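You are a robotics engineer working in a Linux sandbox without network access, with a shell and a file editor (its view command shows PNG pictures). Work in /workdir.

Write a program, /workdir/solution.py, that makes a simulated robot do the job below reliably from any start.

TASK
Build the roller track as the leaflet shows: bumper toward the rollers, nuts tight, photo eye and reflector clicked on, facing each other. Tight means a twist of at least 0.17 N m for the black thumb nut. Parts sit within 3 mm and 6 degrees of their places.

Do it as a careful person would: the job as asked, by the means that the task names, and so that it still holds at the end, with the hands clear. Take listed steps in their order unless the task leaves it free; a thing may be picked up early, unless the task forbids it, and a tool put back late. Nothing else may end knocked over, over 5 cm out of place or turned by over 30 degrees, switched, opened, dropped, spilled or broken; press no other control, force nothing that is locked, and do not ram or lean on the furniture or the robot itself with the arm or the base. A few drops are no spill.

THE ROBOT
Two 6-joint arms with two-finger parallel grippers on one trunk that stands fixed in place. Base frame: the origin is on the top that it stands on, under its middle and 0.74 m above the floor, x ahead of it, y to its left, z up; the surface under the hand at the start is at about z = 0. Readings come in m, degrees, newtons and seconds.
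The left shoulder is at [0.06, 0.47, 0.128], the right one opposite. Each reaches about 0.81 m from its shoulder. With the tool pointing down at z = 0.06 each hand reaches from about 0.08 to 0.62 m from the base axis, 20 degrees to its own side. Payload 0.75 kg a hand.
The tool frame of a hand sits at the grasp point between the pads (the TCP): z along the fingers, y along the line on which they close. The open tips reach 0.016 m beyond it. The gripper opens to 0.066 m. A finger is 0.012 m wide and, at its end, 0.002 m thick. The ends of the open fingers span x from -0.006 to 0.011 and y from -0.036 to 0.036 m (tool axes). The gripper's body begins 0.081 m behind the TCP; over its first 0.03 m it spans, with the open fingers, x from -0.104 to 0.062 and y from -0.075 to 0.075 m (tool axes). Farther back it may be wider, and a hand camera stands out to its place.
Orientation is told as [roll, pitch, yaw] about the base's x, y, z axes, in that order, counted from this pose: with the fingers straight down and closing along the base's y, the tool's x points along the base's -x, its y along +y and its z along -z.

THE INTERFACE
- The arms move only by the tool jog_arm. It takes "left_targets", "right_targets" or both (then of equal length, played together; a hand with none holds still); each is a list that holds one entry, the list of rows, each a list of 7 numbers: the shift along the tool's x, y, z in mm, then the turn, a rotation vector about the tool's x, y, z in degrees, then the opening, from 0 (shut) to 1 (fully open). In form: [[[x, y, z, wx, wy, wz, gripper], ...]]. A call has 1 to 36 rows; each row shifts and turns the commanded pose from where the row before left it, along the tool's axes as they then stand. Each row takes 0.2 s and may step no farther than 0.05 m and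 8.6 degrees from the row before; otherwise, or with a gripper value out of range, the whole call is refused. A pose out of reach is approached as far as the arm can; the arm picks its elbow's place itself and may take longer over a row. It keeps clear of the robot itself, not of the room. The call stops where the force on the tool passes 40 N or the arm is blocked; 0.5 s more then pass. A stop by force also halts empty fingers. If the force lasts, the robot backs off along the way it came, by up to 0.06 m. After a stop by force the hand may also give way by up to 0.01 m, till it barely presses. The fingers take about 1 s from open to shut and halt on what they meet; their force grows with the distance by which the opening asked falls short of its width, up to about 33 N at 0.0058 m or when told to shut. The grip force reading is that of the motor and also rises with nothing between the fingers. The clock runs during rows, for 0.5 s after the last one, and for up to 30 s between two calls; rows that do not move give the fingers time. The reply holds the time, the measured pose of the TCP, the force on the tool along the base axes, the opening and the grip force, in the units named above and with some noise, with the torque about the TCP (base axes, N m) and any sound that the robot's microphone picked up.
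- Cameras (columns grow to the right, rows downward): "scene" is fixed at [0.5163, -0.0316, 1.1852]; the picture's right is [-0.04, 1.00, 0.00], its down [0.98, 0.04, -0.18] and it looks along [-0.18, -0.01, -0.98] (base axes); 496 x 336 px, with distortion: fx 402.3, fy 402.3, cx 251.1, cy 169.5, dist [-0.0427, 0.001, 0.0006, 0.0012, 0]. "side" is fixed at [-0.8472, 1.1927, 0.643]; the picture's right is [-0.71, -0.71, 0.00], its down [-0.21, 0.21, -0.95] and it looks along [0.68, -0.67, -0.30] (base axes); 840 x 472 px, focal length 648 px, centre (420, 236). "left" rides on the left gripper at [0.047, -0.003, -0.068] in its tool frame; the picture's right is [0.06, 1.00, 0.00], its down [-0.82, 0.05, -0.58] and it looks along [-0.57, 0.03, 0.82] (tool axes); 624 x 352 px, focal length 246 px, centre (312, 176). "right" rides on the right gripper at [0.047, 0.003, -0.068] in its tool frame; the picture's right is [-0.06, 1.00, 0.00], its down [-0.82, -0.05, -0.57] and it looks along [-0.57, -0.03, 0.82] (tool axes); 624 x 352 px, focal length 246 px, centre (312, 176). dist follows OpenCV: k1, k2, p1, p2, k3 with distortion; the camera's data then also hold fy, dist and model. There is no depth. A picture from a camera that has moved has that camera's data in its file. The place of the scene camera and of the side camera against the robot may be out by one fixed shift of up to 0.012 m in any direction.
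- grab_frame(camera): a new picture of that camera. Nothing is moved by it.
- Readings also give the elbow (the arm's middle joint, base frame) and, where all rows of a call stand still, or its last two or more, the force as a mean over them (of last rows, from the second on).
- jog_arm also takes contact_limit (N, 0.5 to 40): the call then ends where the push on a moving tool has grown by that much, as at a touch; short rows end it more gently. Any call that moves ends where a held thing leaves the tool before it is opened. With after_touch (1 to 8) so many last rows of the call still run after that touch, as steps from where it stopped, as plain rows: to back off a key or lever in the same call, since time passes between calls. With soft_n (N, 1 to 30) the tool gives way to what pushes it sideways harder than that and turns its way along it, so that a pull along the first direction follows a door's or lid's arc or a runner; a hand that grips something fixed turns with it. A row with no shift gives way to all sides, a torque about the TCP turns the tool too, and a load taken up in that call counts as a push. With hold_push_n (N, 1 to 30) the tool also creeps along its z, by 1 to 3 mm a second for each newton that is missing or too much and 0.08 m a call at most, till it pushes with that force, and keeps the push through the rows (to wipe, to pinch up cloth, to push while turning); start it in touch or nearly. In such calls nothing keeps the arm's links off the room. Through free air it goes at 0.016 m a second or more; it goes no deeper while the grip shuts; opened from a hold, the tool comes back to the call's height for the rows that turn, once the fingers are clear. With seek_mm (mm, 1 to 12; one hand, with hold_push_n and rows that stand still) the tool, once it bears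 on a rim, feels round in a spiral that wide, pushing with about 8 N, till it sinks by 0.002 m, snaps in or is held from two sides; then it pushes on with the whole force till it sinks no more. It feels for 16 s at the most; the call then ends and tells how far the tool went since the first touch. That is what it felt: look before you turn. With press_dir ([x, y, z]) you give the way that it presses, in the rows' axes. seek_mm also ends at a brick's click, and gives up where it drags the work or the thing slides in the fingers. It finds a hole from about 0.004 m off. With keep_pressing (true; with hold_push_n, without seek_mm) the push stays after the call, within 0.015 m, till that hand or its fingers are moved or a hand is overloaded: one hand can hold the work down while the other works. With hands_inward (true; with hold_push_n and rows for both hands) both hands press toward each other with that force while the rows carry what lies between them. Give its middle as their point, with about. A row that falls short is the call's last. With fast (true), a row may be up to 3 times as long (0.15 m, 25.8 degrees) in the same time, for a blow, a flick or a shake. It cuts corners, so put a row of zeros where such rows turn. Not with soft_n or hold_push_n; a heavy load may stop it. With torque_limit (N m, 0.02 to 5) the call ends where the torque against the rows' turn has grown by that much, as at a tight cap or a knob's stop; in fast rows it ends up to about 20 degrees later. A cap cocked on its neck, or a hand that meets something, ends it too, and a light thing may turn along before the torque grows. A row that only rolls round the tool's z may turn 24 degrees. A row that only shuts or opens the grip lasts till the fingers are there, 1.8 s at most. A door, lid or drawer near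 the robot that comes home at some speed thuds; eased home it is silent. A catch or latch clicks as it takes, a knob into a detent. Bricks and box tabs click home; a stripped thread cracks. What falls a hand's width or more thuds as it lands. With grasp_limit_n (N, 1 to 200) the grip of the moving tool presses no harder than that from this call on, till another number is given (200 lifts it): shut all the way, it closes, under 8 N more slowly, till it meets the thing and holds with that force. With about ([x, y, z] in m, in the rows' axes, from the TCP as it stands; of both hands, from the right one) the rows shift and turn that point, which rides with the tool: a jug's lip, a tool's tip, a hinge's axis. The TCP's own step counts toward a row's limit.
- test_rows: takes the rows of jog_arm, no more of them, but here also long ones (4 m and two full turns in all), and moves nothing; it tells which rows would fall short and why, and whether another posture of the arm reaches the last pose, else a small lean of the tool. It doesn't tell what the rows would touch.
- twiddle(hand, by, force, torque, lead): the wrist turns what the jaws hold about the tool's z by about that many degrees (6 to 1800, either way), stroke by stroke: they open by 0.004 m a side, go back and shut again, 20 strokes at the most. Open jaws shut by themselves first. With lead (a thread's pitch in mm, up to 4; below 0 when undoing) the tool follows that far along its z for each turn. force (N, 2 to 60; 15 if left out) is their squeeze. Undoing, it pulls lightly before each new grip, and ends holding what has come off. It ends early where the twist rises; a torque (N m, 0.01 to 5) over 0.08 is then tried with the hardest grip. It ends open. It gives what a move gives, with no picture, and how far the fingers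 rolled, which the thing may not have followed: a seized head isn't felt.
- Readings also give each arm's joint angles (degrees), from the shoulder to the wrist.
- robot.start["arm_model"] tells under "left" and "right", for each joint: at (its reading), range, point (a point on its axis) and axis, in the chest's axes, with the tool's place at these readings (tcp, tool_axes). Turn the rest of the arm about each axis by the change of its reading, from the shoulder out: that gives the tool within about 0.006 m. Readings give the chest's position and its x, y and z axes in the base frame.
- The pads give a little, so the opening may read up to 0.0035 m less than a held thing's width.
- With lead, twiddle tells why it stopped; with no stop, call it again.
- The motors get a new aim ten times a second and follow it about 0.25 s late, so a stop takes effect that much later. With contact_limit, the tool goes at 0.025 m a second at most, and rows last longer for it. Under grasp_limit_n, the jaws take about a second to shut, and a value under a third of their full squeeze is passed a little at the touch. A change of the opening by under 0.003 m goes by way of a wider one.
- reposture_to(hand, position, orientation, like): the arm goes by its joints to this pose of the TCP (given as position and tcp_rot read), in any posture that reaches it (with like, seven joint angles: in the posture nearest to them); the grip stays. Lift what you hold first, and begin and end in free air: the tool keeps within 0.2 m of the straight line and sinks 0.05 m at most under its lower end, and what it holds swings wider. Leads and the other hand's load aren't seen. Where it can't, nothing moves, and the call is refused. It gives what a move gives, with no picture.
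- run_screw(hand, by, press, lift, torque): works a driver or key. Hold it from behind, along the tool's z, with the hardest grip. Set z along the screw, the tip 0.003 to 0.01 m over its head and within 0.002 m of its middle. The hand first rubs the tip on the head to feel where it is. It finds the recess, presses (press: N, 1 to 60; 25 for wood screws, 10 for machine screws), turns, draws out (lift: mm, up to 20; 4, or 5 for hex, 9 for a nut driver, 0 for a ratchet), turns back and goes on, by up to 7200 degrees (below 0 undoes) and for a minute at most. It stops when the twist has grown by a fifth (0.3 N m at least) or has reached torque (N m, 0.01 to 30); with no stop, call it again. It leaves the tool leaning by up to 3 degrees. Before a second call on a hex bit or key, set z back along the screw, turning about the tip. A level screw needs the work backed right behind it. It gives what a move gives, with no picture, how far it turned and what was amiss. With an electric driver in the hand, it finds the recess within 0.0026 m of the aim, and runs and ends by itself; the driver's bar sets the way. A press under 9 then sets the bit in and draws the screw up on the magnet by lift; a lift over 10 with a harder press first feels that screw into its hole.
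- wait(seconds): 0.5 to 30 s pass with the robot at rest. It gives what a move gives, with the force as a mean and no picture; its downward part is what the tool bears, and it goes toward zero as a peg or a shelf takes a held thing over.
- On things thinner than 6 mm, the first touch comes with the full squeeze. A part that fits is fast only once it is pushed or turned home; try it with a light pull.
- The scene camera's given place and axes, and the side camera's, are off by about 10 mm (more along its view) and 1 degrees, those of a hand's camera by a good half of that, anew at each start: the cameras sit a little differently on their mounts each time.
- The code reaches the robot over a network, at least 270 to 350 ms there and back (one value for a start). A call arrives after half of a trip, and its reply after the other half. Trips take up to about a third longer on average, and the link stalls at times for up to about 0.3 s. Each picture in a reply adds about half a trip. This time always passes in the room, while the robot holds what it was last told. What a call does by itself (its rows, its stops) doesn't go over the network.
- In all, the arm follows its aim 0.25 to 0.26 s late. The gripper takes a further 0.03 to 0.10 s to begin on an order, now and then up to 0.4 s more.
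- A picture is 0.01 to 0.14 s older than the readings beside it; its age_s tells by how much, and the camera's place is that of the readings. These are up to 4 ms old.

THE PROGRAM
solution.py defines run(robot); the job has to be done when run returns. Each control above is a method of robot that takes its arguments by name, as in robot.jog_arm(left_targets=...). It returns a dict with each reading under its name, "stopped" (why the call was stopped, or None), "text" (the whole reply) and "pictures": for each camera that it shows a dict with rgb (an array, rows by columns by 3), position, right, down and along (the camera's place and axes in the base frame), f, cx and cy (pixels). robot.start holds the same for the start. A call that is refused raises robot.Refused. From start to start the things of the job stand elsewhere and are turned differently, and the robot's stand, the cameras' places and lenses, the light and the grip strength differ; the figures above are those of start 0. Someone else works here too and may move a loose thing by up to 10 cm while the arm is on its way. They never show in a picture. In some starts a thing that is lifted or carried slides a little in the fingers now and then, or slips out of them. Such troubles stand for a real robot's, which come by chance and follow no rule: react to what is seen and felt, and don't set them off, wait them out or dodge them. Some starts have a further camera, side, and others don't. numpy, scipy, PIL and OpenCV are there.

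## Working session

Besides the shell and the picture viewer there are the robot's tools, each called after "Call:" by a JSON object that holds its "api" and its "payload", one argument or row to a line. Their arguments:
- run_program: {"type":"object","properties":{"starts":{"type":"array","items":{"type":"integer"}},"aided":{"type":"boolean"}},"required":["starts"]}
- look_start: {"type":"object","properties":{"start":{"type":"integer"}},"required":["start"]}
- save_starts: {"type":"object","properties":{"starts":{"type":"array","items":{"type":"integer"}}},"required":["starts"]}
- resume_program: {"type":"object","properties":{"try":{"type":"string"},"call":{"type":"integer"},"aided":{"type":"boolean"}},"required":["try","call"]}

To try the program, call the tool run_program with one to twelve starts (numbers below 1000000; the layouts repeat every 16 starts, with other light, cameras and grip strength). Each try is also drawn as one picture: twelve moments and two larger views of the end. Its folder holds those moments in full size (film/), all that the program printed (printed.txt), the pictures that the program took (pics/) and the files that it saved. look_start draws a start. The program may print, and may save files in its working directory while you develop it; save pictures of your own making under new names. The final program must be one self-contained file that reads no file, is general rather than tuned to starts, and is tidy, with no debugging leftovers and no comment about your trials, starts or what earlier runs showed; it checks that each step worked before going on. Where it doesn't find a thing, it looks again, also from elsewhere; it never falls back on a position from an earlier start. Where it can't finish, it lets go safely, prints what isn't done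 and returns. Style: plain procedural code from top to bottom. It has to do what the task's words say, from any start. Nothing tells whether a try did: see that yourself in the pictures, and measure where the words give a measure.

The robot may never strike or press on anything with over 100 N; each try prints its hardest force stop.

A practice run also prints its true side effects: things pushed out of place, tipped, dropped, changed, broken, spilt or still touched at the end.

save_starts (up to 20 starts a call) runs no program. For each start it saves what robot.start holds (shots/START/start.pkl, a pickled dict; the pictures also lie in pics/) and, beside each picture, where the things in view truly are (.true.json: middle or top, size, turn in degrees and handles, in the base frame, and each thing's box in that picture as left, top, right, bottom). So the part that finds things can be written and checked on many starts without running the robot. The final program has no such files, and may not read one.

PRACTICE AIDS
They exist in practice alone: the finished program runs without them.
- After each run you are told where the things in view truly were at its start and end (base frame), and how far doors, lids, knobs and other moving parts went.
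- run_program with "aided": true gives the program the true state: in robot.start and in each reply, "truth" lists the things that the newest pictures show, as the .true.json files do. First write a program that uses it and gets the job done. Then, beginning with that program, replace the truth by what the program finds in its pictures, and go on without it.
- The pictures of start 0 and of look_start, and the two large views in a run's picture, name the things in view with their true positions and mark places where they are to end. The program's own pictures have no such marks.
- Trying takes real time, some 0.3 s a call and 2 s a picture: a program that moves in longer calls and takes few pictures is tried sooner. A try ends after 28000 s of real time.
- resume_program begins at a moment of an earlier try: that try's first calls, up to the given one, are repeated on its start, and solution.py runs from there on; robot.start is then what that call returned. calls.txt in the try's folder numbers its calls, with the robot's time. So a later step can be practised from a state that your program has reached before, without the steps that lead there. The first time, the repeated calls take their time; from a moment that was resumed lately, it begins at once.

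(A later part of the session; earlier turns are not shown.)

```bash
cd /workdir && cat src/e_plan.py
```

```text
# ---------------------------------------------------------------- the parts, and how to hold them

def grips(points, closings, approach, turns, depth, width, fee=0.0, end=0):
    """Tool poses in a part's frame, each with the width held and a cost. The fingertips reach depth beyond the point.

    It costs more if one of the part's ends, at x = +-end, is out of the camera's view.
    """
    out = []
    for point in points:
        for closing in closings:
            for turn in turns:
                along = carry(spin(closing, turn), approach(closing))
                T = frame(np.cross(closing, along), along, point) @ pose((-3.2, 0, depth - 16))
                blind = carry(inv(T), np.outer((-end, end), X))[:, 0].max() > 40
                out.append((T, width, fee + 0.6 * (min(abs(turn), 90) / 45) ** 2 + (point[0] / 60) ** 2 + 1.5 * (end > 0 and blind)))
    return out


def kind(shape, count, handles, twins, rims, span, faint, margin):
    """Twins are the turns that leave a part as it was. It has to clear rims, at x = +-span, at these heights above its place.

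    A picture shows the part if more than the share faint of its outline is found. An unlikely pose has to do better by the margin.
    """
    points = cloud(shape)
    poses, widths, fees = (np.array(column) for column in zip(*handles))
    return dict(shape=shape, count=count, cloud=points, middle=(points.min(0) + points.max(0)) / 2, size=np.ptp(points, axis=0), twins=np.array(twins),
                grips=poses, widths=widths, fees=fees, rims=rims, keys=np.outer((-span, span), X), small=span == 0, faint=faint, margin=margin)


def bar_grips(height, depth, thickness):
    stations, leans = (0, -35, 35, -70, 70), np.arange(-45, 46, 7.5)
    return (grips([(x, 0, height) for x in stations], (Y, -Y), lambda closing: -Z, leans, depth, 14)
            + grips([(x, 0, thickness - height) for x in stations], (Y, -Y), lambda closing: Z, leans, depth, 14)
            + grips([(x, 0, thickness / 2) for x in stations], (Z, -Z), lambda closing: Y, leans, 2.5, thickness)
            + grips([(x, 0, thickness / 2) for x in stations], (Z, -Z), lambda closing: -Y, leans, 2.5, thickness))


def head_grips(across, along):
    leans = range(-180, 180, 10)
    return (grips([(0, 0, 21)], (Y, -Y), lambda closing: -Z, leans, 4, across)
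            + grips([(0, 0, 21)], (X, -X), lambda closing: -Z, leans, 4, along, 0.5))


ROUND = range(0, 360, 15)
HALF_TURN = [np.eye(4), spin(Z, 180)]
RADII = [carry(spin(X, a), Y) for a in ROUND]
ROLLER_GRIPS = (grips([(x, 0, 0) for x in (0, -20, 20, -28, 28)], RADII, lambda closing: np.cross(X, closing), range(-45, 46, 15), 4.5, 20, end=55)
                + grips([(x, 0, 0) for x in (0, -20, 20)], RADII, lambda closing: np.cross(X, closing), (0,), 1.8, 20, 2.5, 55))
STOP_GRIPS = (grips([(x, 3, 41) for x in (0, -18, 18, -32, 32)], (Y, -Y), lambda closing: -Z, np.arange(-45, 46, 7.5), 6, 12)
              + grips([(x, 0, 26) for x in (0, -25, 25, -50, 50)], (Z, -Z), lambda closing: -Y, range(-30, 31, 15), 1.5, 52)
              + grips([(x, 0, 26) for x in (0, -25, 25, -50, 50)], (Z, -Z), lambda closing: Y, range(-30, 31, 15), 1.5, 52))
ROLLER_TWINS = [flip @ spin(X, a) for flip in HALF_TURN for a in ROUND]
KINDS = {
    'strip': kind(STRIP, 2, bar_grips(11, 6, 20), HALF_TURN, [48], 105, 0.45, 0.04),
    'steel roller': kind(ROLLER, 6, ROLLER_GRIPS, ROLLER_TWINS, [17, 11], 65, 0.3, 0.06),
    'orange roller': kind(ROLLER, 2, ROLLER_GRIPS, ROLLER_TWINS, [17, 11], 65, 0.3, 0.06),
    'end stop': kind(STOP, 1, STOP_GRIPS, [np.eye(4)], [33], 68, 0.33, 0.12),
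    'rail': kind(RAIL, 2, bar_grips(8, 4.5, 12), HALF_TURN, [28], 105, 0.36, 0.04),
    'nut': kind(NUT, 4, grips([(0, 0, 8.5)], [carry(spin(Z, a), Y) for a in ROUND], lambda closing: -Z, range(-180, 180, 10), 4.5, 23.2),
                [spin(Z, a) for a in ROUND], [16], 0, 0.3, 0.12),
    'photo eye': kind(EYE, 1, head_grips(25.4, 24), [np.eye(4)], [9], 0, 0.33, 0.08),
    'reflector': kind(REFLECTOR, 1, head_grips(29.2, 17), [np.eye(4)], [9], 0, 0.3, 0.08)}
CLICKING = ('photo eye', 'reflector')
BED_CLOUD = cloud(BED)


def where(thing):
    """The pose of a thing, which is kept in the frame of what bears it: a hand, the bed or the table."""
    base = tool(thing['on']) if thing['on'] in HANDS else world['bed'] if thing['on'] == 'bed' else np.eye(4)
    return base @ thing['pose']


def hand_over(thing, bearer):
    T = where(thing)
    thing.update(on=bearer, pose=np.eye(4))
    thing['pose'] = inv(where(thing)) @ T


def solids_of(thing):
    return moved(dict(KINDS[thing['kind']]['shape'], edges=[], tubes=[]), where(thing))['solids']


def middle(thing):
    return carry(where(thing), KINDS[thing['kind']]['middle'])


def fixtures():
    """Points on what stands tall: the leaflet, the wall behind it, the camera's pole and the feet of the arms."""
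    rod = moved(cylinder(0, 0, 24, 0, 450), pose(90 * Z, -15 * Y))
    feet = [cylinder(x, y, radius, 0, top) for x, y, _ in SHOULDER.values() for radius, top in ((105, 15), (65, 130))]
    wall = moved(join(LEAFLET, block((172, 173), (-750, 750), (0, 480)), block((20, 170), (-150, 150), (0, 20))), world['leaflet'])
    return np.vstack([cloud(join(rod, cylinder(0, 0, 50, 0, 50), cylinder(0, 0, 38, 50, 105), *feet), 8), cloud(wall, 12)])


def obstacles(but=None):
    things = [carry(where(t), KINDS[t['kind']]['cloud']) for t in world['things'] if t is not but and t['on'] not in HANDS]
    return np.vstack([world['fixtures'], carry(world['bed'], BED_CLOUD), *things, *([but['near']] if but else [])])


@functools.cache
def gripper(width, opening):
    """The solids of a hand whose fingers move between the width and the opening."""
    swept = zip(fingers(width)['solids'], fingers(opening)['solids'])
    return join(BODY, *(solid(np.vstack([a[0], b[0]])) for a, b in swept))['solids']


def clearance(T, solids, points, floor=0.0):
    """How far the solids, at T, stay from the points and from the floor, up to 20 mm."""
    least, local = 20.0, carry(inv(T), points)
    for corners, planes in solids:
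        near = local[(local[:, 2] > corners[:, 2].min() - 20) & (local[:, 2] < corners[:, 2].max() + 20)]
        near = near[((near > corners.min(0) - 20) & (near < corners.max(0) + 20)).all(1)]
        least = min(least, 2 * (carry(T, corners)[:, 2].min() - floor), (near @ planes[:, :3].T + planes[:, 3]).max(1).min(initial=20))
    return least


def crowding(T, width, points, floor):
    """The cost of standing at T with the fingers around something this wide, and of leaving from there. Also the best opening."""
    far = norm(points - carry(T, -70 * Z))
    points, tall = points[far < 210], points[(far < 260) & (points[:, 2] > 70)]
    room = min(clearance(away, BODY['solids'], tall, -99) for away in (shifted(T @ pose(-35 * Z), 15 * Z), shifted(T, 55 * Z)))
    best = (-np.inf, width)
    for gap in (8, 5, 3.5, 2):
        if gap > best[0]:
            best = max(best, (min(gap, clearance(T, gripper(width, width + 2 * gap), points, floor)), width + 2 * gap))
    return (np.inf if best[0] < -3 else (max(0, 6 - best[0]) / 3) ** 2 + max(0, 10 - room) / 2), best[1]


def effort(hand, T, rise):
    """The cost of working at T and this far above it, for one pose or many. It counts a steep view as best."""
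    slant = np.degrees(np.arccos(-T[..., 2, :3] @ MOUNT[hand][:3, 2]))
    lean = np.degrees(np.arccos(np.clip(-T[..., 2, 2], -1, 1)))
    cost = np.maximum(strain(hand, T), strain(hand, shifted(T, rise * Z))) * 2 + (np.maximum(0, slant - 50) / 15) ** 2
    return np.where(lean > 56, np.inf, cost + 0.3 * (lean / 45) ** 2)


def plan_place(hand, thing, grip, width, goal, points, bound=np.inf):
    """The best of the twin poses at a goal for a thing in this grip: its cost, the thing's pose and the opening."""
    twins = goal @ KINDS[thing['kind']]['twins']
    costs, best = effort(hand, twins @ grip, KINDS[thing['kind']]['rims'][0] + 10), (bound, None, None)
    for k in np.argsort(costs)[:12]:
        if costs[k] < best[0]:
            cost, opening = crowding(twins[k] @ grip, width, points, 0)
            best = min(best, (costs[k] + cost, twins[k], opening), key=lambda way: way[0])
    return best


def likeness(poses, T):
    """How like a grip that failed each of these is."""
    near = np.exp(-(norm(poses[:, :3, 3] - T[:3, 3]) / 30) ** 2)
    return near * (poses[:, :3, 1] @ T[:3, 1]) ** 8 * (1 + (poses[:, :3, 0] @ T[:3, 0]).clip(0, 1) ** 8)


def takings(thing, hand):
    """The cost of each grip on a thing as it lies, without regard to what is around it. A held thing has only the one."""
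    its = KINDS[thing['kind']]
    if thing['on'] in HANDS:
        return np.where((np.arange(len(its['fees'])) == thing['k']) & (hand == thing['on']), 0, np.inf)
    poses = where(thing) @ its['grips']
    return its['fees'] + effort(hand, poses, 45) + sum(3 * likeness(poses, T) for T in world['bad_grips'])


def puttings(thing, hand, goal):
    its = KINDS[thing['kind']]
    return effort(hand, (goal @ its['twins'])[:, None] @ its['grips'], its['rims'][0] + 10).min(0)


def hold(thing, hand, k, points):
    """One grip on a thing, with what it costs to get the fingers there."""
    its, T = KINDS[thing['kind']], where(thing)
    cost, opening = crowding(T @ its['grips'][k], its['widths'][k], points, carry(T, its['cloud'])[:, 2].min())
    return dict(cost=cost, thing=thing, hand=hand, k=k, grip=its['grips'][k], width=its['widths'][k], opening=opening)


def plan_move(thing, goal, bound=25.0):
    """The best hand and grip for taking a thing straight to a goal, or None."""
    points, ways, best = obstacles(thing), [], None
    for hand in HANDS:
        taking = takings(thing, hand)
        ways += [(cost, taking[k], hand, k) for k, cost in enumerate(taking + puttings(thing, hand, goal))]
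    for least, taking, hand, k in sorted(ways)[:150]:
        if least < bound - 0.05:
            way = hold(thing, hand, k, points)
            if least + way['cost'] < bound:
                putting, end, _ = plan_place(hand, thing, way['grip'], way['width'], goal, points, bound - taking - way['cost'])
                if end is not None:
                    bound = taking + way['cost'] + putting
                    best = dict(way, cost=bound)
    return best


@functools.cache
def gripper_cloud(width):
    return cloud(dict(solids=gripper(width, width + 20)), 7)


def plan_meeting(its, left, right):
    """The cost, and a part's pose in the air, for holding it in these two grips at once."""
    a, b = its['grips'][[left, right]]
    room = clearance(inv(a) @ b, gripper(its['widths'][right], its['widths'][right] + 20), gripper_cloud(its['widths'][left]), -np.inf)
    between = frame(carry(a, -100 * Z) - carry(b, -100 * Z), -a[:3, 2] - b[:3, 2], (a[:3, 3] + b[:3, 3]) / 2)
    spots = np.array([pose((290, 0, 170), yaw * Z) for yaw in (90, 60, 120, 30, 150)]) @ inv(between)
    costs = 2 * strain('left', spots @ a) + 2 * strain('right', spots @ b) + 0.1 * np.arange(5)
    return (np.inf if room < 10 else costs.min() + (20 - room) / 5), spots[costs.argmin()]


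def plan_handover(thing, goal, bound=25.0):
    """The best way to a goal with a change of hands in the air, or None."""
    its, points, best = KINDS[thing['kind']], obstacles(thing), None
    tips, bodies = its['grips'][:, :3, 3], (its['grips'] @ [0, 0, -100, 1])[:, :3]
    apart = (norm(tips[:, None] - tips) > 30) & (norm(bodies[:, None] - bodies) > 135) & (its['grips'][:, :3, 2] @ its['grips'][:, :3, 2].T > -0.5)
    for giver, taker in (HANDS, HANDS[::-1]):
        taking, putting = takings(thing, giver), its['fees'] + puttings(thing, taker, goal)
        first = functools.cache(lambda k: hold(thing, giver, k, points))
        last = functools.cache(lambda k: plan_place(taker, thing, its['grips'][k], its['widths'][k], goal, points)[0] + its['fees'][k])
        least = np.where(apart, taking[:, None] + putting, np.inf)
        for a, b in zip(*np.unravel_index(np.argsort(least, None)[:2000], least.shape)):
            if least[a, b] < bound and taking[a] + first(a)['cost'] + last(b) < bound:
                cost, spot = plan_meeting(its, *((a, b) if giver == 'left' else (b, a)))
                cost += taking[a] + first(a)['cost'] + last(b)
                if cost < bound:
                    bound, best = cost, dict(first(a), cost=cost, meeting=spot, then=dict(hold(thing, taker, b, points), opening=its['widths'][b] + 20))
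    return best


def free_spots(thing, rests):
    """Poses on the bare table, with room around them, in which a thing rests in one of these ways."""
    its, points = KINDS[thing['kind']], obstacles(thing)
    room = 2 * cv2.distanceTransform((world['bare'] & ~covered(points[points[:, 2] < 150])).astype(np.uint8), cv2.DIST_L2, 3)
    grid = np.dstack([*np.mgrid[100:500:30, -420:421:30], np.zeros((14, 29))]).reshape(-1, 3)
    grid = grid[np.argsort(np.maximum(*(norm(grid - SHOULDER[hand]) for hand in HANDS)))]
    spots = []
    for rest in (spin(Z, a) @ face for a in range(0, 360, 30) for face in rests):
        T = rest @ pose(-its['middle'])
        T = shifted(T, -carry(T, its['cloud'])[:, 2].min() * Z)
        rooms = room[cells(grid[:, None] + carry(T, its['cloud'][::7]))].min(1)
        spots += [shifted(T, point) for point in grid[rooms > 25][:12]]
    return spots


def plan_relay(thing, goal, bound=25.0):
    """The best way to a goal for a thing that is put down on the way and taken anew, or None."""
    its, ranked, best = KINDS[thing['kind']], [], None
    taking = np.array([takings(thing, hand) for hand in HANDS])
    putting = np.array([its['fees'] + puttings(thing, hand, goal) for hand in HANDS])
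    for spot in free_spots(thing, FACES + [spin(Y, -90)] * its['small']):
        there = np.array([effort(hand, spot @ its['grips'], 45) for hand in HANDS])
        fee = 1 + 3 * (spot[2, 2] < 0.9)
        ranked.append((fee + (taking + there).min() + (there + putting).min(), fee, spot))
    for least, fee, spot in sorted(ranked, key=lambda way: way[0])[:25]:
        first = least < bound - 0.3 and plan_move(thing, spot, bound - fee)
        last = first and plan_move(dict(thing, on='table', pose=spot), goal, bound - fee - first['cost'])
        if last:
            bound = fee + first['cost'] + last['cost']
            best = dict(first, cost=bound, spot=spot)
    return best


def plan(things, goal):
    """The best way of getting one of the things to a goal: straight, from hand to hand, or by way of the table. Else None."""
    best = dict(cost=25.0)
    for planner, fee in ((plan_move, 0), (plan_handover, 2), (plan_relay, 3)):
        for thing in things:
            if best['cost'] > 2 * fee and not (planner is plan_handover and KINDS[thing['kind']]['small']):
                way = planner(thing, goal, best['cost'] - fee)
                best = dict(way, cost=way['cost'] + fee) if way else best
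    return best if 'thing' in best else None


def places():
    """What the leaflet puts where, step by step, in the bed's frame."""
    return [[('strip', pose((0, y, 18.1))) for y in (-65, 65)],
            [('orange roller' if k > 5 else 'steel roller', pose((35 * (k - 3.5), 0, 30.1), 90 * Z)) for k in range(8)],
            [('end stop', pose((161.9, 0, 9.4), 90 * Z))],
            [('rail', pose((0, y, 38.1))) for y in (-65, 65)],
            [('nut', pose((x, y, 50.1))) for x in (-105, 105) for y in (-65, 65)],
            [('photo eye', pose((42, -97, 36.7), 90 * Z)), ('reflector', pose((42, 97, 36.7), -90 * Z))]]
```

```bash
cd /workdir && cat src/f_move.py; sed -n 1,300p src/g_find.py
```

```text
# ---------------------------------------------------------------- getting about and looking

def route(hand, a, b, bow):
    """Poses from a to b. The tool turns as the joints would turn it. Its way is straight, except in a wide swing, and then bowed aside by the given vector."""
    first, last = joints_for(hand, a), joints_for(hand, b)
    nearest = min(250, *(norm((T[:3, 3] - SHOULDER[hand])[:2]) for T in (a, b)))
    path = []
    for share in np.linspace(0, 1, int(max(norm(b[:3, 3] - a[:3, 3]) / 33, np.abs(last - first).max() / 6.3)) + 2)[1:-1]:
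        T = links(hand, first + share * (last - first))[-1]
        line = a[:3, 3] + share * (b[:3, 3] - a[:3, 3])
        T[:3, 3] = (line if abs(last[0] - first[0]) < 130 else [*T[:2, 3], line[2]]) + np.sin(np.pi * share) ** 0.7 * np.array(bow)
        out = (T[:3, 3] - SHOULDER[hand]) * [1, 1, 0]
        path.append(within_reach(hand, shifted(T, unit(out) * max(0, nearest - norm(out)))))
    return [a] + path + [b]


def travel(hand, goal, grip=None, height=130):
    """Goes up, across and down to a pose, around whatever stands tall."""
    a, b = (within_reach(hand, shifted(T, max(0, height - T[2, 3]) * Z)) for T in (tool(hand), goal))
    solids, load = gripper(0, 66), held(hand)
    if load:
        points = KINDS[load['kind']]['cloud']
        solids = solids + moved(block(*zip(points.min(0), points.max(0))), load['pose'])['solids']
    best = (-np.inf, None)
    for bow in ((0, 0, 0), (0, 0, 50), (-50, 0, 30), (50, 0, 30), (-110, 0, 70), (110, 0, 70), (-50, 0, 170)):
        path = route(hand, a, b, bow)
        rooms = [clearance(T, solids, world['fixtures'], 70) for T in path]
        best = max(best, (min(rooms) - norm(bow) / 100, path), key=lambda way: way[0])
        if min(rooms) >= min(rooms[0], rooms[-1]) - 2:
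            break
    return follow(hand, best[1] + [goal], grip)


def park(hand):
    """Takes a hand out of the way of the other one and of the scene camera."""
    T = pose((250, SHOULDER[hand][1], 270), 180 * Y)
    if norm(tool(hand)[:3, 3] - T[:3, 3]) > 30:
        travel(hand, T)


def other(hand):
    return HANDS[hand == 'left']


def part_of_frame(thing):
    return thing['on'] == 'bed' and thing['kind'] in ('strip', 'rail')


def built():
    """The bed with the strips and rails that it already bears."""
    return join(BED, *(moved(KINDS[t['kind']]['shape'], t['pose']) for t in world['things'] if part_of_frame(t)))


def blocking(pic, things, bed=True):
    """The solids that may hide something in a picture."""
    shapes = [(KINDS[t['kind']]['shape'], where(t)) for t in things] + [(BED, world['bed'])] * bed
    if 'hand' in pic:
        hand = other(pic['hand'])
        shapes.append((join(BODY, fingers(arms[hand]['opening'])), tool(hand)))
    return [item for shape, T in shapes for item in moved(dict(shape, edges=[], tubes=[]), T)['solids']]


def match(thing, pic, T, spread, finder=hunt):
    """Matches a thing to a picture, near the pose T."""
    shiny = thing['kind'] == 'steel roller' and thing['on'] not in HANDS
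    if shiny:
        T, spread = on_shine(pic, T, spread)
    fit = finder(pic, KINDS[thing['kind']]['shape'], T, spread, blocking(pic, [t for t in world['things'] if t is not thing]))
    return dict(fit, match=fit['match'] * min(1, gleam(fit['pose'], [pic]) / 0.6)) if shiny else fit


def adopt(thing, fit):
    """Keeps a matched pose, if enough of the thing shows there."""
    seen = fit['match'] > KINDS[thing['kind']]['faint']
    if seen:
        thing['pose'] = thing['pose'] @ inv(where(thing)) @ fit['pose']
    return seen


def observe(thing, pic, mm, degrees):
    return adopt(thing, match(thing, pic, where(thing), loose(where(thing), KINDS[thing['kind']]['middle'], np.array(mm), np.array(degrees))))


def at_rest(name, T):
    """The pose, set level on the table or the tray if a part lies nearly so, else None."""
    its = KINDS[name]
    twin = max(T @ its['twins'], key=lambda twin: np.abs(twin[2, :3]).max())
    up = np.where(np.abs(twin[2, :3]) * its['size'] > 3.5, twin[2, :3], 0)
    T = turned(T, np.degrees(np.cross(twin[:3, :3] @ unit(up), Z)), carry(T, its['middle']))
    low = carry(T, its['cloud'])[:, 2].min()
    floor = min((0, TRAY), key=lambda floor: abs(low - floor))
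    return shifted(T, (floor - low) * Z) if np.count_nonzero(up) == 1 and abs(low - floor) < 4.5 else None


def observe_lying(thing, pic, mm=4):
    """Matches a loose thing. A long one may have been pushed along itself, and most likely it rests level."""
    its, T = KINDS[thing['kind']], where(thing)
    spin_doubt, tilt_doubt = 4 if its['small'] else 2, 30 / its['size'].max()
    best = match(thing, pic, T, loose(T, its['middle'], np.array([mm, mm, 1.5 if its['small'] else mm]), spin_doubt))
    if not its['small'] and mm > 3:
        fits = [match(thing, pic, T @ pose(side * x * X), np.diag([7, mm, 2, 1, 1, 1]), track) for x in np.arange(17.5, 0.4 * its['size'][0], 17.5) for side in (-1, 1)]
        scores = [(fit['match'] + 0.4 * fit['ends']) * (fit['count'] > 0.7 * best['count']) for fit in fits]
        if max(scores) > best['match'] + 0.4 * best['ends'] + 6.5 / its['size'][0]:
            best = fits[np.argmax(scores)]
            T = best['pose']
    rests = [rest for rest in (at_rest(thing['kind'], T), at_rest(thing['kind'], best['pose'])) if rest is not None]
    fits = [match(thing, pic, T, loose(T, its['middle'], np.array([mm, mm, 0.8]), np.array([tilt_doubt, tilt_doubt, spin_doubt]))) for T in rests]
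    return adopt(thing, max(fits + [best], key=lambda fit: fit['match'] - its['margin'] * (fit is best)))


def observe_held(thing, pic):
    """Matches a thing in the fingers, near where they took it. The other hand's view, or a clearly better match, moves that anchor."""
    own, anchor = pic['hand'] == thing['on'], thing['anchor']
    spreads = ((0.7, 0.3, 0.7), (0.6, 0.7, 0.4)) if own else ((2, 0.6, 2), (0.8, 2, 0.6)), ((6, 0.6, 5), (1.5, 7, 1))
    near, far = (match(thing, pic, tool(thing['on']) @ anchor, loose(anchor, carry(inv(anchor), 10 * Z), np.array(mm), np.array(degrees))) for mm, degrees in spreads)
    slid = far['match'] > near['match'] + KINDS[thing['kind']]['margin']
    seen = adopt(thing, far if slid else near)
    if seen and (slid or not own):
        thing['anchor'] = thing['pose']
    return seen


# ---------------------------------------------------------------- finding things

CELLS = np.dstack([*np.mgrid[-100:760:2, -650:650:2], np.full((430, 650), 18)]).astype(np.float32)
ANY = (-9, 9)
COLOURS = dict(table=((-0.4, -0.1), (0.11, 0.35), (-0.6, 0.5)), white=((-0.15, 0.2), (-0.2, 0.12), (0.15, 9)), steel=((-0.2, 0.2), (-0.2, 0.15), (-0.4, 9)),
               teal=((-9, -0.12), (-9, 0.1), (-0.5, 9)), orange=((0.35, 9), (-9, -0.3), ANY), yellow=((-0.1, 0.4), (-9, -0.35), ANY),
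               red=((0.3, 9), (-0.3, 9), ANY), blue=(ANY, (0.33, 9), ANY), black=((-0.2, 0.2), (-0.2, 0.16), (-9, -0.05)))
FACES = [spin(X, a) for a in (0, 90, 180, 270)]
BOXES = [spin(Z, a) @ face for a in range(0, 360, 30) for face in FACES + [spin(Y, 90), spin(Y, -90)]]
# Of each part: its colours, the least score that counts as a find, and then what it may look like from above:
# colour (None for dark), length, width, ways to rest.
LOOKS = {
    'rail': (['teal'], 0.3, ('teal', 285, 14, FACES[:2])),
    'strip': (['steel'], 0.3, ('white', 285, 16, FACES)),
    'end stop': (['yellow', 'black'], 0.22, ('yellow', 136, 14, HALF_TURN), ('yellow', 136, 50, [a @ b for a in HALF_TURN for b in FACES[1::2]])),
    'orange roller': (['orange'], 0.18, ('orange', 110, 20, FACES[:1])),
    'steel roller': (['steel'], 0.15, ('white', 112, 14, FACES[:1]), ('steel', 112, 20, FACES[:1])),
    'photo eye': (['blue', 'red'], 0.22, ('blue', 24, 24, BOXES)),
    'nut': (['black'], 0.28, (None, 6, 6, FACES[::2]), (None, 22, 22, FACES[::2] + [spin(Z, a) @ spin(X, b) for a in range(0, 360, 30) for b in (45, 90)])),
    'reflector': (['black', 'red'], 0.3, ('red', 20, 20, BOXES), (None, 24, 24, BOXES))}


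def on_plane(pic, pixels, height):
    """Where the rays through these pixels meet a level plane."""
    rays = np.c_[(pixels - pic['centre']) / pic['f'], np.ones(len(pixels))] @ pic['pose'][:3, :3].T
    eye = pic['pose'][:3, 3]
    return eye + rays * (height - eye[2]) / np.minimum(rays[:, 2:], -0.05)


def patches(pic, value, levels, height):
    """The patches in which a value passes each level, as seen on a level plane: pose (x along the patch), length and width."""
    for level in levels:
        for contour in cv2.findContours((value > level).astype(np.uint8), cv2.RETR_LIST, cv2.CHAIN_APPROX_SIMPLE)[0]:
            if cv2.contourArea(contour, True) < -4:
                (x, y), (a, b), turn = cv2.minAreaRect(on_plane(pic, contour[:, 0], height)[:, :2].astype(np.float32))
                if -80 < x < 720 and abs(y) < 680:
                    yield pose((x, y, height), (turn + 90 * (b > a)) * Z), max(a, b), min(a, b)


def level(T):
    return pose(T[:3, 3] * [1, 1, 0], heading(T[:3, 0]) * Z)


def on_table(pic, T):
    """A pose from a far camera, slid along the line of sight until it stands on the table."""
    sight = T[:3, 3] - pic['pose'][:3, 3]
    return level(shifted(T, -sight * T[2, 3] / sight[2]))


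def spot_bed(pic):
    """Poses of the bed that suit a picture, best first. Its two long sides are bright."""
    bright = cv2.GaussianBlur(pic['rgb'][..., 1].astype(np.float32), (0, 0), 0.7)
    lines = np.array([[(x, y, 18) for x in range(-135, 136, 10)] for y in (-65, 65, -40, 40, -88, 88)])
    guesses = []
    for T, length, width in patches(pic, bright, np.percentile(bright, 99.7) * np.array([0.55, 0.7, 0.85]), 18):
        if 100 < length < 380 and width < 60:
            for x in np.arange(-10, 11) * 10:
                for y in (-65, 65):
                    guess = T @ pose((x, y, -18))
                    shades = sample(bright, project(pic, carry(inv(pic['pose']) @ guess, lines))).mean(1)
                    guesses.append((shades[:2].min() + shades[:2].mean() - 2 * shades[2:].max(), guess))
    chosen = []
    for _, guess in sorted(guesses, key=lambda pair: -pair[0]):
        if len(chosen) < 3 and all(norm(guess[:3, 3] - T[:3, 3]) > 35 for T in chosen):
            chosen.append(guess)
    fits = [hunt(pic, built(), T @ flip, np.diag([12, 5, 10, 1, 1, 2])) for T in chosen for flip in HALF_TURN]
    return sorted(fits, key=lambda fit: -fit['match'])


def spot_leaflet(pic):
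    fits = [hunt(pic, LEAFLET, pose((x, y, 0)), np.diag([20, 30, 5, 1, 1, 2])) for x in (440, 480, 520, 560, 600) for y in (-45, 45)]
    return max(fits, key=lambda fit: fit['match'])


def viewpoint(hand, target, distance, aside, slant, points):
    """A pose for seeing a place from about this many degrees aside of the shoulder, clear of the points, or None."""
    sight = carry(MOUNT[hand], distance * unit([0, -0.1, 1]))
    facing = heading(target - SHOULDER[hand]) + aside
    turns, pitches = np.mgrid[-160:161:20, -40:36:15].reshape(2, -1)
    poses = np.array([pose(target, (facing + turn) * Z) @ pose(turn=(180 + pitch) * Y) @ pose(-sight) for turn, pitch in zip(turns, pitches)])
    costs = strain(hand, poses) + ((pitches - 35 + slant) / 30) ** 2 + (turns / 70) ** 2
    return next((poses[k] for k in np.argsort(costs) if costs[k] < 9 and clearance(poses[k], gripper(0, 66), points) >= 20), None)


def aside_for(hand, target, line):
    """How far aside of its shoulder a hand should stand to see a place more or less along a line."""
    return np.clip((heading(line) - heading(target - SHOULDER[hand]) + 90) % 180 - 90, -50, 50)


def look_at(hand, target, distance, aside=0, slant=7):
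    """A picture of a place, or None if there is no room to take it."""
    view = viewpoint(hand, target, distance, aside, slant, obstacles())
    if view is None:
        return None
    park(other(hand))
    travel(hand, view, None if held(hand) else 66)
    return look(hand)


def scene():
    """A picture from the fixed camera, with both arms out of the way."""
    for hand in HANDS:
        park(hand)
    return grab('scene')


def find_bed(hand):
    """Finds the bed in the scene picture, and then exactly in a hand's picture. Gives how far the two differ."""
    far = scene()
    for rough in (on_table(far, fit['pose'])[:3, 3] for fit in spot_bed(far)[:3]):
        for aside in (0, 60, -60):
            pic = look_at(hand, rough, 270, aside)
            for fit in spot_bed(pic)[:1] if pic else ():
                world['bed'] = level(fit['pose'])
                world['doubt'][30:, 30:] += np.diag([15, 15, 4]) ** 2
                if fit['match'] > 0.35 and sight_bed(pic)['match'] > 0.35:
                    return world['bed'][:3, 3] - rough
    raise Setback('the bed is not to be seen')


def raw_tints(pic):
    red, green, blue = np.log(cv2.GaussianBlur(pic['rgb'], (0, 0), 0.6).astype(np.float32) + 8).transpose(2, 0, 1)
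    return np.dstack([red - green, blue - green, green])


def table_tint(pics):
    """How a camera renders the table, which is the bluest of the large things around the bed."""
    tint = np.vstack([raw_tints(pic)[::4, ::4].reshape(-1, 3) for pic in pics])
    return np.median(tint[np.argsort(tint[:, 1] - tint[:, 0])][len(tint) * 70 // 100:len(tint) * 95 // 100], axis=0)


def calibrate():
    """Learns the cameras' mounts and colours, the places of the leaflet and the bed, and how the arms' readings err."""
    pictures = world['robot'].start['pictures']
    far = prepare(pictures['scene'])
    world['leaflet'] = on_table(far, spot_leaflet(far)['pose'])
    world['fixtures'] = fixtures()
    for hand in HANDS:
        if find_mount(hand, prepare(pictures[hand])) < 0.7:
            park(hand)
            find_mount(hand, look(hand))
    world['scene_error'] = find_bed('right')
    for hand, side in (('right', -1), ('left', 1)):
        pics = (look_at(hand, world['bed'][:3, 3] + (x, 40 * side, 0), 230, aside * side) for x, aside in ((0, 10), (50, -60), (-40, 80)))
        pics = [pic for pic in pics if pic and sight_bed(pic)['match'] > 0.4]
        if len(pics) < 2:
            raise Setback(f'the {hand} camera does not make out the bed')
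        arms[hand]['table'] = table_tint(pics)
    world['leaflet'] = shifted(world['leaflet'], world['scene_error'])
    world['fixtures'] = fixtures()


def survey(aside):
    """Pictures of the whole table."""
    spots = [(290, 110), (110, 80), (50, 270), (170, 210), (230, 330), (270, 540), (400, 370), (510, 540), (570, 340), (440, 160)]
    pics = []
    for hand, side in (('left', 1), ('right', -1)):
        for x, y in spots:
            pic = look_at(hand, np.array([x, y * side, 0]), 290, aside * side)
            if pic:
                if abs(y) < 150:
                    sight_bed(pic)
                pics.append(pic)
    return pics


def tint_picture(pic):
    """For each pixel, times 500: redness, blueness and brightness, judged by the table's blue, and the way to the fingers or the rim."""
    if 'tints' not in pic:
        tint, usual = raw_tints(pic), arms[pic['hand']]['table']
        v, u = np.mgrid[:tint.shape[0]:4, :tint.shape[1]:4]
        rays = np.c_[(np.c_[u.ravel(), v.ravel()] - pic['centre']) / pic['f'], np.ones(u.size)]
        free = ~hidden(np.zeros(3), 300 * rays, pic['fingers'], 1.5).reshape(u.shape)
        table = tint[::4, ::4][free]
        table = table[norm(table[:, :2] - usual[:2]) < 0.12]
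        table = (np.median(table, axis=0) if len(table) > 200 else usual) - [-0.24, 0.21, 0]
        free = cv2.distanceTransform(np.pad(free, 1).astype(np.uint8), cv2.DIST_L2, 3)[1:-1, 1:-1]
        pic['tints'] = (500 * np.dstack([tint - table, cv2.resize(4 * free - 4, tint.shape[1::-1]).clip(max=50)])).astype(np.int16)
    return pic['tints']


def tints(pic, points):
    seen = carry(inv(pic['pose']), points)
    return sample(tint_picture(pic), project(pic, seen)) * (seen[..., 2:] > 0) / 500


def suits(colour, tint):
    """How well tints suit a colour, from 0 to 1. Each of the three has a range, with soft ends."""
    low, high = np.array(COLOURS[colour]).T
    return (np.minimum(tint[..., :3] - low, high - tint[..., :3]) / [0.15, 0.12, 0.3] + 0.5).clip(0, 1).min(-1)


def plan_view(pics, steepness=40):
    """The table's tints from above, each cell mainly from the pictures that see it most steeply."""
    total, weights = 0, 1e-30
    for pic in pics:
        tint = tints(pic, CELLS)
        weight = (tint[..., 3:].clip(0, 12) / 12) ** 2 * unit(pic['pose'][:3, 3] - CELLS)[..., 2:] ** steepness
        total, weights = total + tint[..., :3] * weight, weights + weight
    return (total / weights).astype(np.float32)


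def cells(points):
    index = ((points[..., :2] - CELLS[0, 0, :2]) / 2).round().astype(int).clip(0, np.array(CELLS.shape[:2]) - 1)
    return index[..., 0], index[..., 1]


def covered(points):
    """The cells of the plan view that lie under these points, or nearly."""
    mask = np.zeros(CELLS.shape[:2], np.uint8)
    mask[cells(points)] = 1
    return cv2.dilate(mask, np.ones((5, 5))) > 0


def zones(length, width, turn, half):
    """Weights for the mean over an oblong in the plan view, and over a band along each of its ends and sides."""
    along, across = np.tensordot(spin(Z, -turn)[:2, :2], 2 * np.mgrid[-half:half + 1, -half:half + 1], 1)
    outs = np.array([along - length / 2, -along - length / 2, across - width / 2, -across - width / 2])
    side = outs.argmax(0)
    out = outs.max(0) - 6 * (length > 50) * (side < 2)
    areas = np.array([(0.5 - outs.max(0) / 2).clip(0, 1), *((out > 1.5) & (out < 4 + width / 4) & (side == k) for k in range(4))])
    return areas / areas.sum((1, 2), keepdims=True)


def peaks(value, length, width, taken):
    """The oblongs of this size in which a value of the plan view stands out from all sides: by how much, and their poses."""
    half = int(length / 4) + 8
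    best, turns, found = np.zeros_like(value), np.zeros_like(value), []
    for turn in np.linspace(0, 180, int(length / width * 3.3) if length > width else 1, endpoint=False):
        score = cv2.filter2D(value, -1, np.tensordot([1, -0.1, -0.1, -0.4, -0.4], zones(length, width, turn, half), 1)) * ~taken
        best, turns = np.maximum(best, score), np.where(score > best, turn, turns)
    padded = np.pad(value, half, 'edge')
    while len(found) < 60 and best.max() > 0.08:
        i, j = np.unravel_index(best.argmax(), best.shape)
        means = (zones(length, width, turns[i, j], half) * padded[i:i + 2 * half + 1, j:j + 2 * half + 1]).sum((1, 2))
        T = pose(CELLS[i, j] * [1, 1, 0], turns[i, j] * Z)
        found.append((means[0] - (means[1:].max() + np.sort(means[1:])[-2]) / 2, T))
        corners = carry(T, np.array([(-1, -1, 0), (-1, 1, 0), (1, 1, 0), (1, -1, 0)]) * (length / 2 + 8, width / 2 + 8, 0))
        cv2.fillConvexPoly(best, ((corners - CELLS[0, 0])[:, 1::-1] / 2).round().astype(np.int32), 0)
    return sorted(found, key=lambda peak: -peak[0])


def best_views(pics, points):
    """The pictures that show these points, the clearest first."""
    sizes = [np.mean(tints(pic, points)[:, 3] > 2) / norm(points.mean(0) - pic['pose'][:3, 3]) ** 3 for pic in pics]
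    return [pics[k] for k in np.argsort(sizes)[::-1] if sizes[k] > 0.2 * max(sizes)]


@functools.cache
def painted(name):
    """Points on a part for each of its colours. The second colour is that of its last solid."""
    solids = KINDS[name]['shape']['solids']
    clouds = [cloud(dict(solids=some), 2) for some in ([solids[:-1], solids[-1:]] if len(LOOKS[name][0]) > 1 else [solids])]
    return [points[np.random.default_rng(0).choice(len(points), 150)] for points in clouds]


def colouring(name, T, pics):
    """How well the pictures bear out the colours of a part at T."""
    solids, votes = moved(dict(KINDS[name]['shape'], edges=[], tubes=[]), T)['solids'], []
    for colour, points in zip(LOOKS[name][0], painted(name)):
        points, agree = carry(T, points), []
        for pic in pics:
            tint = tints(pic, points)
            agree.extend(suits(colour, tint[(tint[:, 3] > 0) & ~hidden(pic['pose'][:3, 3], points, solids + pic['blocking'], -0.3)]))
        votes.append((np.sum(agree) + 3) / (len(agree) + 10))
    return np.mean(votes)


def cuts(pic, T):
    """Lines across a roller at T: their direction in its frame, the ways along and across it, and the tints there."""
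    across = unit(np.cross(carry(inv(T), pic['pose'][:3, 3]), X))
    xs, ways = np.mgrid[-46:47:4, -12:12.1:0.5]
    return across, xs, ways, tints(pic, carry(T, xs[..., None] * X + ways[..., None] * across))


def gleam(T, pics):
    """The share of a steel roller's length on which it shows a colourless bright line between dark flanks."""
    votes = [0.5]
    for tint in (cuts(pic, T)[3] for pic in pics):
        tint = tint[tint[:, 10:-10, 3].min(1) > 0]
        line = np.where(suits('steel', tint * [1, 1, 0, 0]) > 0.5, tint[..., 2], -9)[:, 14:-14].max(1)
        votes.extend(((line - np.maximum(tint[:, :16, 2].min(1), tint[:, -16:, 2].min(1))) / 0.3).clip(0, 1))
    return np.mean(votes)


def on_shine(pic, T, spread):
    """Draws a steel roller's pose onto the bright line that runs down its middle, and narrows the spread to suit."""
    across, xs, ways, tint = cuts(pic, T)
    shine = np.maximum(0, tint[..., 2] - tint[..., 2].max(1, keepdims=True) + 0.2) ** 2
    shown = (tint[..., 3].min(1) > 0) & (np.ptp(tint[..., 2], axis=1) > 0.3) & (shine[:, [0, -1]].max(1) == 0)
    if shown.sum() < 8:
        return T, spread
    halves = np.array_split(np.c_[xs[:, 0], (shine * ways).sum(1) / shine.sum(1)][shown], 2)
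    xs, ways = np.array([np.median(half, axis=0) for half in halves]).T
    J = np.array([np.r_[across, np.radians(np.cross(x * X, across))] for x in xs])
    told = J.T @ np.linalg.inv([[1.7, 1.5], [1.5, 1.7]])
    doubt = np.linalg.inv(np.linalg.inv(spread @ spread.T) + told @ J)
    return T @ step(doubt @ told @ ways), np.linalg.cholesky(doubt)
```

```bash
cd /workdir && sed -n 300,600p src/g_find.py
```

```text
    return T @ step(doubt @ told @ ways), np.linalg.cholesky(doubt)


def socket_bonus(name, T, pics):
    """Less than 1 if the end of a part that should have the socket looks plainer than its other end."""
    roughness = []
    for z, side in ((0, -1), (KINDS[name]['size'][2], 1)):
        face = carry(T, np.c_[np.mgrid[-5:6, -8:9].reshape(2, -1).T, np.full(187, z)])
        shown = [tints(pic, face) for pic in pics if side * unit(pic['pose'][:3, 3] - face[93]) @ T[:3, 2] > 0.2]
        roughness.append(np.mean([np.std(tint[:, 2]) for tint in shown if tint[:, 3].min() > 0] or [0.16]))
    return np.clip(0.85 + 1.5 * (roughness[0] - roughness[1]), 0.6, 1)


def examine(name, T, spread, pics, witnesses):
    """Fits a part to one picture after another. Gives the weight of the evidence, how well edges and colours suit, and the pose."""
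    matches, counts = [], []
    for pic in pics if name == 'steel roller' else ():
        T, spread = on_shine(pic, T, spread)
    for pic in pics:
        fit = track(pic, KINDS[name]['shape'], T, spread, pic['blocking'], 2)
        matches.append(fit['match'])
        counts.append(fit['count'] + 0.1)
        if fit['match'] > 0.3:
            left = np.linalg.inv(np.linalg.inv(spread @ spread.T) + fit['told'])
            T, spread = fit['pose'], np.linalg.cholesky(left + np.diag([1, 1, 1, 0.4, 0.4, 0.4]) ** 2)
    score = np.average(matches, weights=counts) * (0.3 + 0.7 * colouring(name, T, witnesses)) * (gleam(T, witnesses) if name == 'steel roller' else 1)
    return score * np.sqrt(np.mean(counts)) * (socket_bonus(name, T, witnesses) if name in CLICKING else 1), score, T


def near_bed(points, margin):
    return (np.abs(carry(inv(world['bed']), points)[..., :2] - (13, 0)) < (163 + margin, 75 + margin)).all(-1)


def recognise(name, spot, rests, pics, aloft=False):
    """The most likely pose of a part that rests in one of these ways at a spot, and how likely it is. Aloft, it may lie or lean on the bed."""
    its, guesses = KINDS[name], []
    floors, doubt = ((3, 18, 33, 48), 8) if aloft else ((4,), 4)
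    tilt = np.degrees(np.arctan(30 / max(its['size'].max(), 100))) if aloft else 5 if its['small'] else 2
    pics = best_views(pics, carry(spot, its['cloud'][::11] - its['middle'] + (np.mean(floors) + 10) * Z))[:4]
    for rest, floor in itertools.product(rests, floors) if pics else ():
        T = spot @ rest @ pose(-its['middle'])
        T = shifted(T, (floor - carry(T, its['cloud'])[:, 2].min()) * Z)
        spread = loose(T, its['middle'], np.array([5, 5, doubt]), np.array([tilt, tilt, 12 if its['small'] else 2 + 3 * aloft]))
        guesses.append(examine(name, T, spread, pics[:1], pics))
    for keep, high, degrees in ((8, 8, tilt / 2), (3, 4, 3), (3, 2, 2)) if aloft else ((4, 4, 6 if its['small'] else 2),):
        best = [T for _, _, T in sorted(guesses, key=lambda guess: -guess[0])[:keep]]
        guesses = [examine(name, T, loose(T, its['middle'], np.array([2.5, 2.5, high]), degrees), pics + pics[:1], pics) for T in best]
    return max(guesses, key=lambda guess: guess[0], default=(0, 0, spot))[1:]


def hue(name, pic):
    """How much each pixel looks like a long part, from -1 to 1. It is 0 on the fingers and on known things that look alike."""
    tint, colour = tint_picture(pic) / np.float32(500), LOOKS[name][2][0]
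    value = suits(colour, tint)
    if colour == 'white':
        disc = cv2.getStructuringElement(cv2.MORPH_ELLIPSE, (37, 37) if name == 'strip' else (17, 17))
        value = suits('steel', tint * [1, 1, 0, 0]) * (cv2.morphologyEx(tint[..., 2].copy(), cv2.MORPH_TOPHAT, disc) / 0.3).clip(0, 1)
    value = cv2.GaussianBlur((2 * value - 1).astype(np.float32), (0, 0), 1.5)
    alike = blocking({}, [thing for thing in world['things'] if LOOKS[thing['kind']][2][0] == colour], colour == 'white')
    known = np.zeros(value.shape, np.uint8)
    for corners, _ in alike:
        seen = carry(inv(pic['pose']), corners)
        if seen[:, 2].min() > 20 and corners[:, 2].max() > 12:
            cv2.fillConvexPoly(known, cv2.convexHull(project(pic, seen).round().astype(np.int32)), 1)
    return np.where(cv2.dilate(known, np.ones((3, 3))), np.minimum(value, 0), value) * (tint[..., 3] > 0)


def trace(name, spot, pics):
    """Finds a long part near a spot, however it lies or leans, by the pose that best fills its colour in the pictures. Gives how well, and the pose."""
    its, centre, dice = KINDS[name], KINDS[name]['middle'] * [1, 0, 1], np.random.default_rng(0)
    hull = ConvexHull((its['cloud'] - centre) * ((1, 0.3, 0.3) if name == 'steel roller' else 1))
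    a, b, c = hull.points[hull.simplices].transpose(1, 0, 2)
    areas = norm(np.cross(b - a, c - a))
    faces = dice.choice(len(areas), 200, p=areas / areas.sum())
    points = np.einsum('nk,knj->nj', dice.dirichlet((1, 1, 1), 200), [a[faces], b[faces], c[faces]])
    wide = np.array([14, 10, 16, 60, 1300 / its['size'][0], 8])
    ways, hues = dice.normal(size=(3000, 6)) * wide + [0, 0, 40, 0, 0, 0], [hue(name, pic) for pic in pics]
    for share in 0.5 * 0.78 ** np.arange(13):
        poses = np.tile(np.eye(4), (len(ways), 1, 1))
        poses[:, :3] = np.dstack([Rotation.from_euler('xyz', ways[:, 3:], degrees=True).as_matrix(), ways[:, :3]])
        scores = 0
        for pic, image in zip(pics, hues):
            views = inv(pic['pose']) @ spot @ poses
            turns = views[:, :3, :3].transpose(0, 2, 1)
            seen = points @ turns + views[:, None, :3, 3]
            facing = -(hull.equations[faces, :3] @ turns * unit(seen)).sum(-1)
            scores = scores + 4 * (facing.clip(0) * sample(image, project(pic, seen))).mean(1) / len(pics)
        order = np.argsort(-scores)
        ways = np.vstack([ways[order[:80]], np.repeat(ways[order[:80]], 7, 0) + dice.normal(size=(560, 6)) * wide * share * dice.random((560, 6)).round()])
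    turns = [a @ b for a in HALF_TURN for b in FACES[::2]] if name == 'end stop' else LOOKS[name][2][-1]
    spread = adjoint(pose(centre)) @ np.diag([4, 2, 2, 4 if name == 'end stop' else 12, 1, 1])
    fits = [examine(name, spot @ poses[order[0]] @ turn @ pose(-centre), spread, pics + pics, pics) for turn in turns]
    return scores[order[0]] / 2, max(fits, key=lambda fit: fit[0])[2]


def missing(name):
    return KINDS[name]['count'] - sum(thing['kind'] == name for thing in world['things'])


def overlaps(thing, others):
    """Whether a thing's middle lies within one of the others."""
    for each in others:
        its = KINDS[each['kind']]
        if (np.abs(carry(inv(where(each)), middle(thing)) - its['middle']) < its['size'] / 2 + 3).all():
            return True
    return False


def off_limits(plan):
    """The cells of a plan view in which no part can lie: off the table, under the leaflet, at the pole and at the feet of the arms."""
    at_leaflet = carry(inv(world['leaflet']), CELLS)
    blue = cv2.erode((suits('table', plan) > 0.5).astype(np.uint8), np.ones((7, 7)))
    world['bare'] = world['bare'] | (blue > 0)
    barred = ((at_leaflet[..., 0] > -8) & (np.abs(at_leaflet[..., 1]) < 222)) | ((CELLS[..., 0] < 50) & (np.abs(CELLS[..., 1]) < 55))
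    barred |= norm((np.abs(CELLS) - SHOULDER['left'])[..., :2]) < 100
    if blue.any():
        barred |= cv2.fillConvexPoly(np.ones_like(blue), cv2.convexHull(cv2.findNonZero(blue)), 0) > 0
    return barred


def loose_part(name, T):
    """How a small part lies, and what is near it, is not sure until it has been inspected."""
    return dict(kind=name, on='table', pose=T, sure=not KINDS[name]['small'], near=np.zeros((0, 3)), jams=0, tries=0)


def misses_at(name, T):
    """How often a closer look has found no such part there."""
    return sum(kind == name and norm((carry(T, KINDS[name]['middle']) - point)[:2]) < 10 for kind, point in world['misses'])


def candidates(name, plan, taken, pics):
    """The things that may be parts of this kind, the likeliest first. A place at which a closer look found nothing counts less."""
    found, small = [], KINDS[name]['small']
    if name == 'reflector':   # its top may glare from straight above, so its sides have to show too
        plan = plan_view(pics, 4)
    for colour, length, width, rests in LOOKS[name][2:]:
        value = suits(colour, plan) if colour else -plan[..., 1:].sum(-1).clip(-1.2, 0.3)
        for contrast, spot in peaks(value.astype(np.float32), length, width, taken)[:missing(name) + (3 if colour else 8)]:
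            if contrast > 0.05:
                score, T = recognise(name, spot, rests, pics)
                found.append(dict(loose_part(name, T), score=score * 0.7 ** misses_at(name, T) * (1 if small else min(1, contrast / 0.4))))
    return sorted(found, key=lambda thing: -thing['score'])


def take_stock(pics, wanted=None):
    """Adds the parts on the table that the pictures show and that are not known yet, the long ones first. Of the wanted kind, a hint will do."""
    if not pics:
        return
    plan = plan_view(pics)
    barred = off_limits(plan) | near_bed(CELLS, 4) | covered(carry(world['bed'], BED_CLOUD))
    taken = barred.copy()
    for name in filter(missing, LOOKS):
        lying = [thing for thing in world['things'] if thing['on'] not in HANDS]
        for thing in lying:
            taken |= covered(carry(where(thing), KINDS[thing['kind']]['cloud']))
        for pic in pics:
            pic['blocking'] = blocking({}, lying)
        found = candidates(name, plan, taken, pics)
        log('  stock', name, *(f"{t['score']:.2f}" for t in found[:missing(name) + 2]))
        for thing in found:
            least = LOOKS[name][1] * (0.55 if name == wanted and not loose_parts(name) else 1)
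            if missing(name) and thing['score'] > least and not barred[cells(middle(thing))] and not overlaps(thing, world['things']):
                world['things'].append(thing)


def nearest_hand(point):
    return min(HANDS, key=lambda hand: norm(point - SHOULDER[hand]))


def look_around(spot, distance, slant):
    """Pictures of a place from three sides, as far as there is room."""
    pics = []
    for pic in filter(None, (look_at(nearest_hand(spot), spot, distance, aside * (70 + slant), slant) for aside in (-1, 0, 1))):
        if near_bed(spot, 30):
            sight_bed(pic)
        pics.append(pic)
    return pics


def surroundings(pics, spot):
    """Points on the tray and on the bright tops of its pegs around a spot, where most of the pictures that see there agree."""
    found = []
    for height in (TRAY - 2, TRAY + 5, TRAY + 8, TRAY + 11):
        grid, votes, voters = spot * [1, 1, 0] + np.dstack([*np.mgrid[-40:40:0.5, -40:40:0.5], np.full((160, 160), height)]), 0, 0
        for pic in pics:
            red, blue, bright, free = tints(pic, grid).astype(np.float32).transpose(2, 0, 1)
            eye = pic['pose'][:3, 3]
            if height < TRAY:
                marks = cv2.morphologyEx((blue - red < 0.25).astype(np.uint8), cv2.MORPH_OPEN, np.ones((9, 9)))
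            else:
                marks = (cv2.morphologyEx(bright, cv2.MORPH_TOPHAT, np.ones((15, 15))) > 0.25) & (bright > -0.1)
                marks = cv2.dilate(cv2.morphologyEx(marks.astype(np.uint8), cv2.MORPH_OPEN, np.ones((3, 3))), np.ones((3, 3)))
            ends = eye + (grid - eye).reshape(-1, 3) * (1.25 if height < TRAY else 1)
            shown = (free > 0) & ~hidden(eye, ends, blocking(pic, world['things'], False), 1).reshape(free.shape)
            votes, voters = votes + marks * shown, voters + 1 * shown
        agreed = cv2.morphologyEx((votes > 0.55 * voters).astype(np.uint8), cv2.MORPH_OPEN, np.ones((3, 3))) > 0
        found.append(grid[::3, ::3][agreed[::3, ::3]])
    return np.vstack(found)


def inspect(thing):
    """Looks closely at a small part from three sides, and works out anew how it lies and what stands around it."""
    name, spot = thing['kind'], middle(thing)
    pics, aloft = look_around(spot, 160, 40), near_bed(spot, 12)
    for pic in pics:
        pic['blocking'] = blocking(pic, [t for t in world['things'] if t is not thing])
    score, T = recognise(name, pose(spot * [1, 1, 0]), LOOKS[name][-1][-1], pics, aloft)
    log('INSPECT', score, unstep(inv(where(thing)) @ T), T[2, :3])
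    if score < LOOKS[name][1]:
        miss(thing)
    rest = at_rest(name, T)
    thing.update(pose=T if rest is None else rest, sure=True)
    if not aloft:
        thing['near'] = surroundings(pics, middle(thing))


def miss(thing):
    world['misses'].append((thing['kind'], middle(thing)))
    lose(thing, 'is not where it was')


def loose_parts(name):
    return [thing for thing in world['things'] if thing['kind'] == name and thing['on'] == 'table']


def overview():
    """A picture from the fixed camera, with the pose that the bed has in it."""
    pic = scene()
    return dict(pic, pose=shifted(pic['pose'], world['scene_error']), bed=world['bed'])


def changes(name, old, new):
    """The places at which two overviews differ in the size of a part, the clearest first. The bed may have been shifted in between."""
    views = ((new, CELLS), (old, CELLS), (old, carry(old['bed'] @ inv(new['bed']), CELLS)))
    now, *before = (sample(raw_tints(pic), project(pic, carry(inv(pic['pose']), points))) for pic, points in views)
    change = np.min([norm(now - then - np.median(now - then, axis=(0, 1))) for then in before], axis=0).clip(0, 0.6)
    found = [peak for _, length, width, _ in LOOKS[name][2:] if length > 10 for peak in peaks(change, length, width, np.abs(CELLS[..., 1]) > 560)]
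    found = [spot for _, spot in sorted(found, key=lambda peak: -peak[0])]
    return [spot for k, spot in enumerate(found) if all(norm((spot - T)[:3, 3]) > 12 for T in found[:k])]


def find_stray(name):
    """Looks for a part at the places that have changed since the last overview. It may have fallen on the bed."""
    unsettle_bed(2)
    found, new = [], overview()
    for spot in changes(name, world['overview'], new)[:4]:
        aloft = near_bed(spot[:3, 3], 55)
        pics = look_around(spot[:3, 3] + (10 + 20 * aloft) * Z, 210, 28)
        for pic in pics:
            pic['blocking'] = blocking(pic, world['things'])
        score, T = recognise(name, spot, LOOKS[name][-1][-1], pics, aloft) if KINDS[name]['small'] or not pics else trace(name, spot, pics)
        log('STRAY', name, spot[:2, 3], heading(spot[:3, 0]), aloft, round(score, 2), carry(T, KINDS[name]['middle']), T[2, :3])
        if not overlaps(loose_part(name, T), world['things']):
            found.append((score * 0.7 ** misses_at(name, T), T))
            if found[-1][0] > 0.3:
                break
    score, T = max(found, key=lambda fit: fit[0], default=(0, None))
    if score > 0.8 * LOOKS[name][1]:
        world['things'].append(loose_part(name, T))


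def search_table(name):
    """Looks for parts that are not known: around where one went missing, where the table has changed, everywhere, and at last all over again."""
    spot, world['lost'], known = world['lost'], None, len(loose_parts(name))
    if spot is not None and not near_bed(spot, 30):
        take_stock(look_around(spot * [1, 1, 0], 290, 7))
    if len(loose_parts(name)) == known and missing(name) and world['surveys']:
        find_stray(name)
    for afresh in (False, True):
        if not loose_parts(name):
            world['things'] = [thing for thing in world['things'] if thing['on'] != 'table' or not afresh]
            pics = survey((0, 70, -70, 35)[world['surveys'] % 4])
            take_stock(pics, name if world['surveys'] else None)
            world['surveys'] += 1
```

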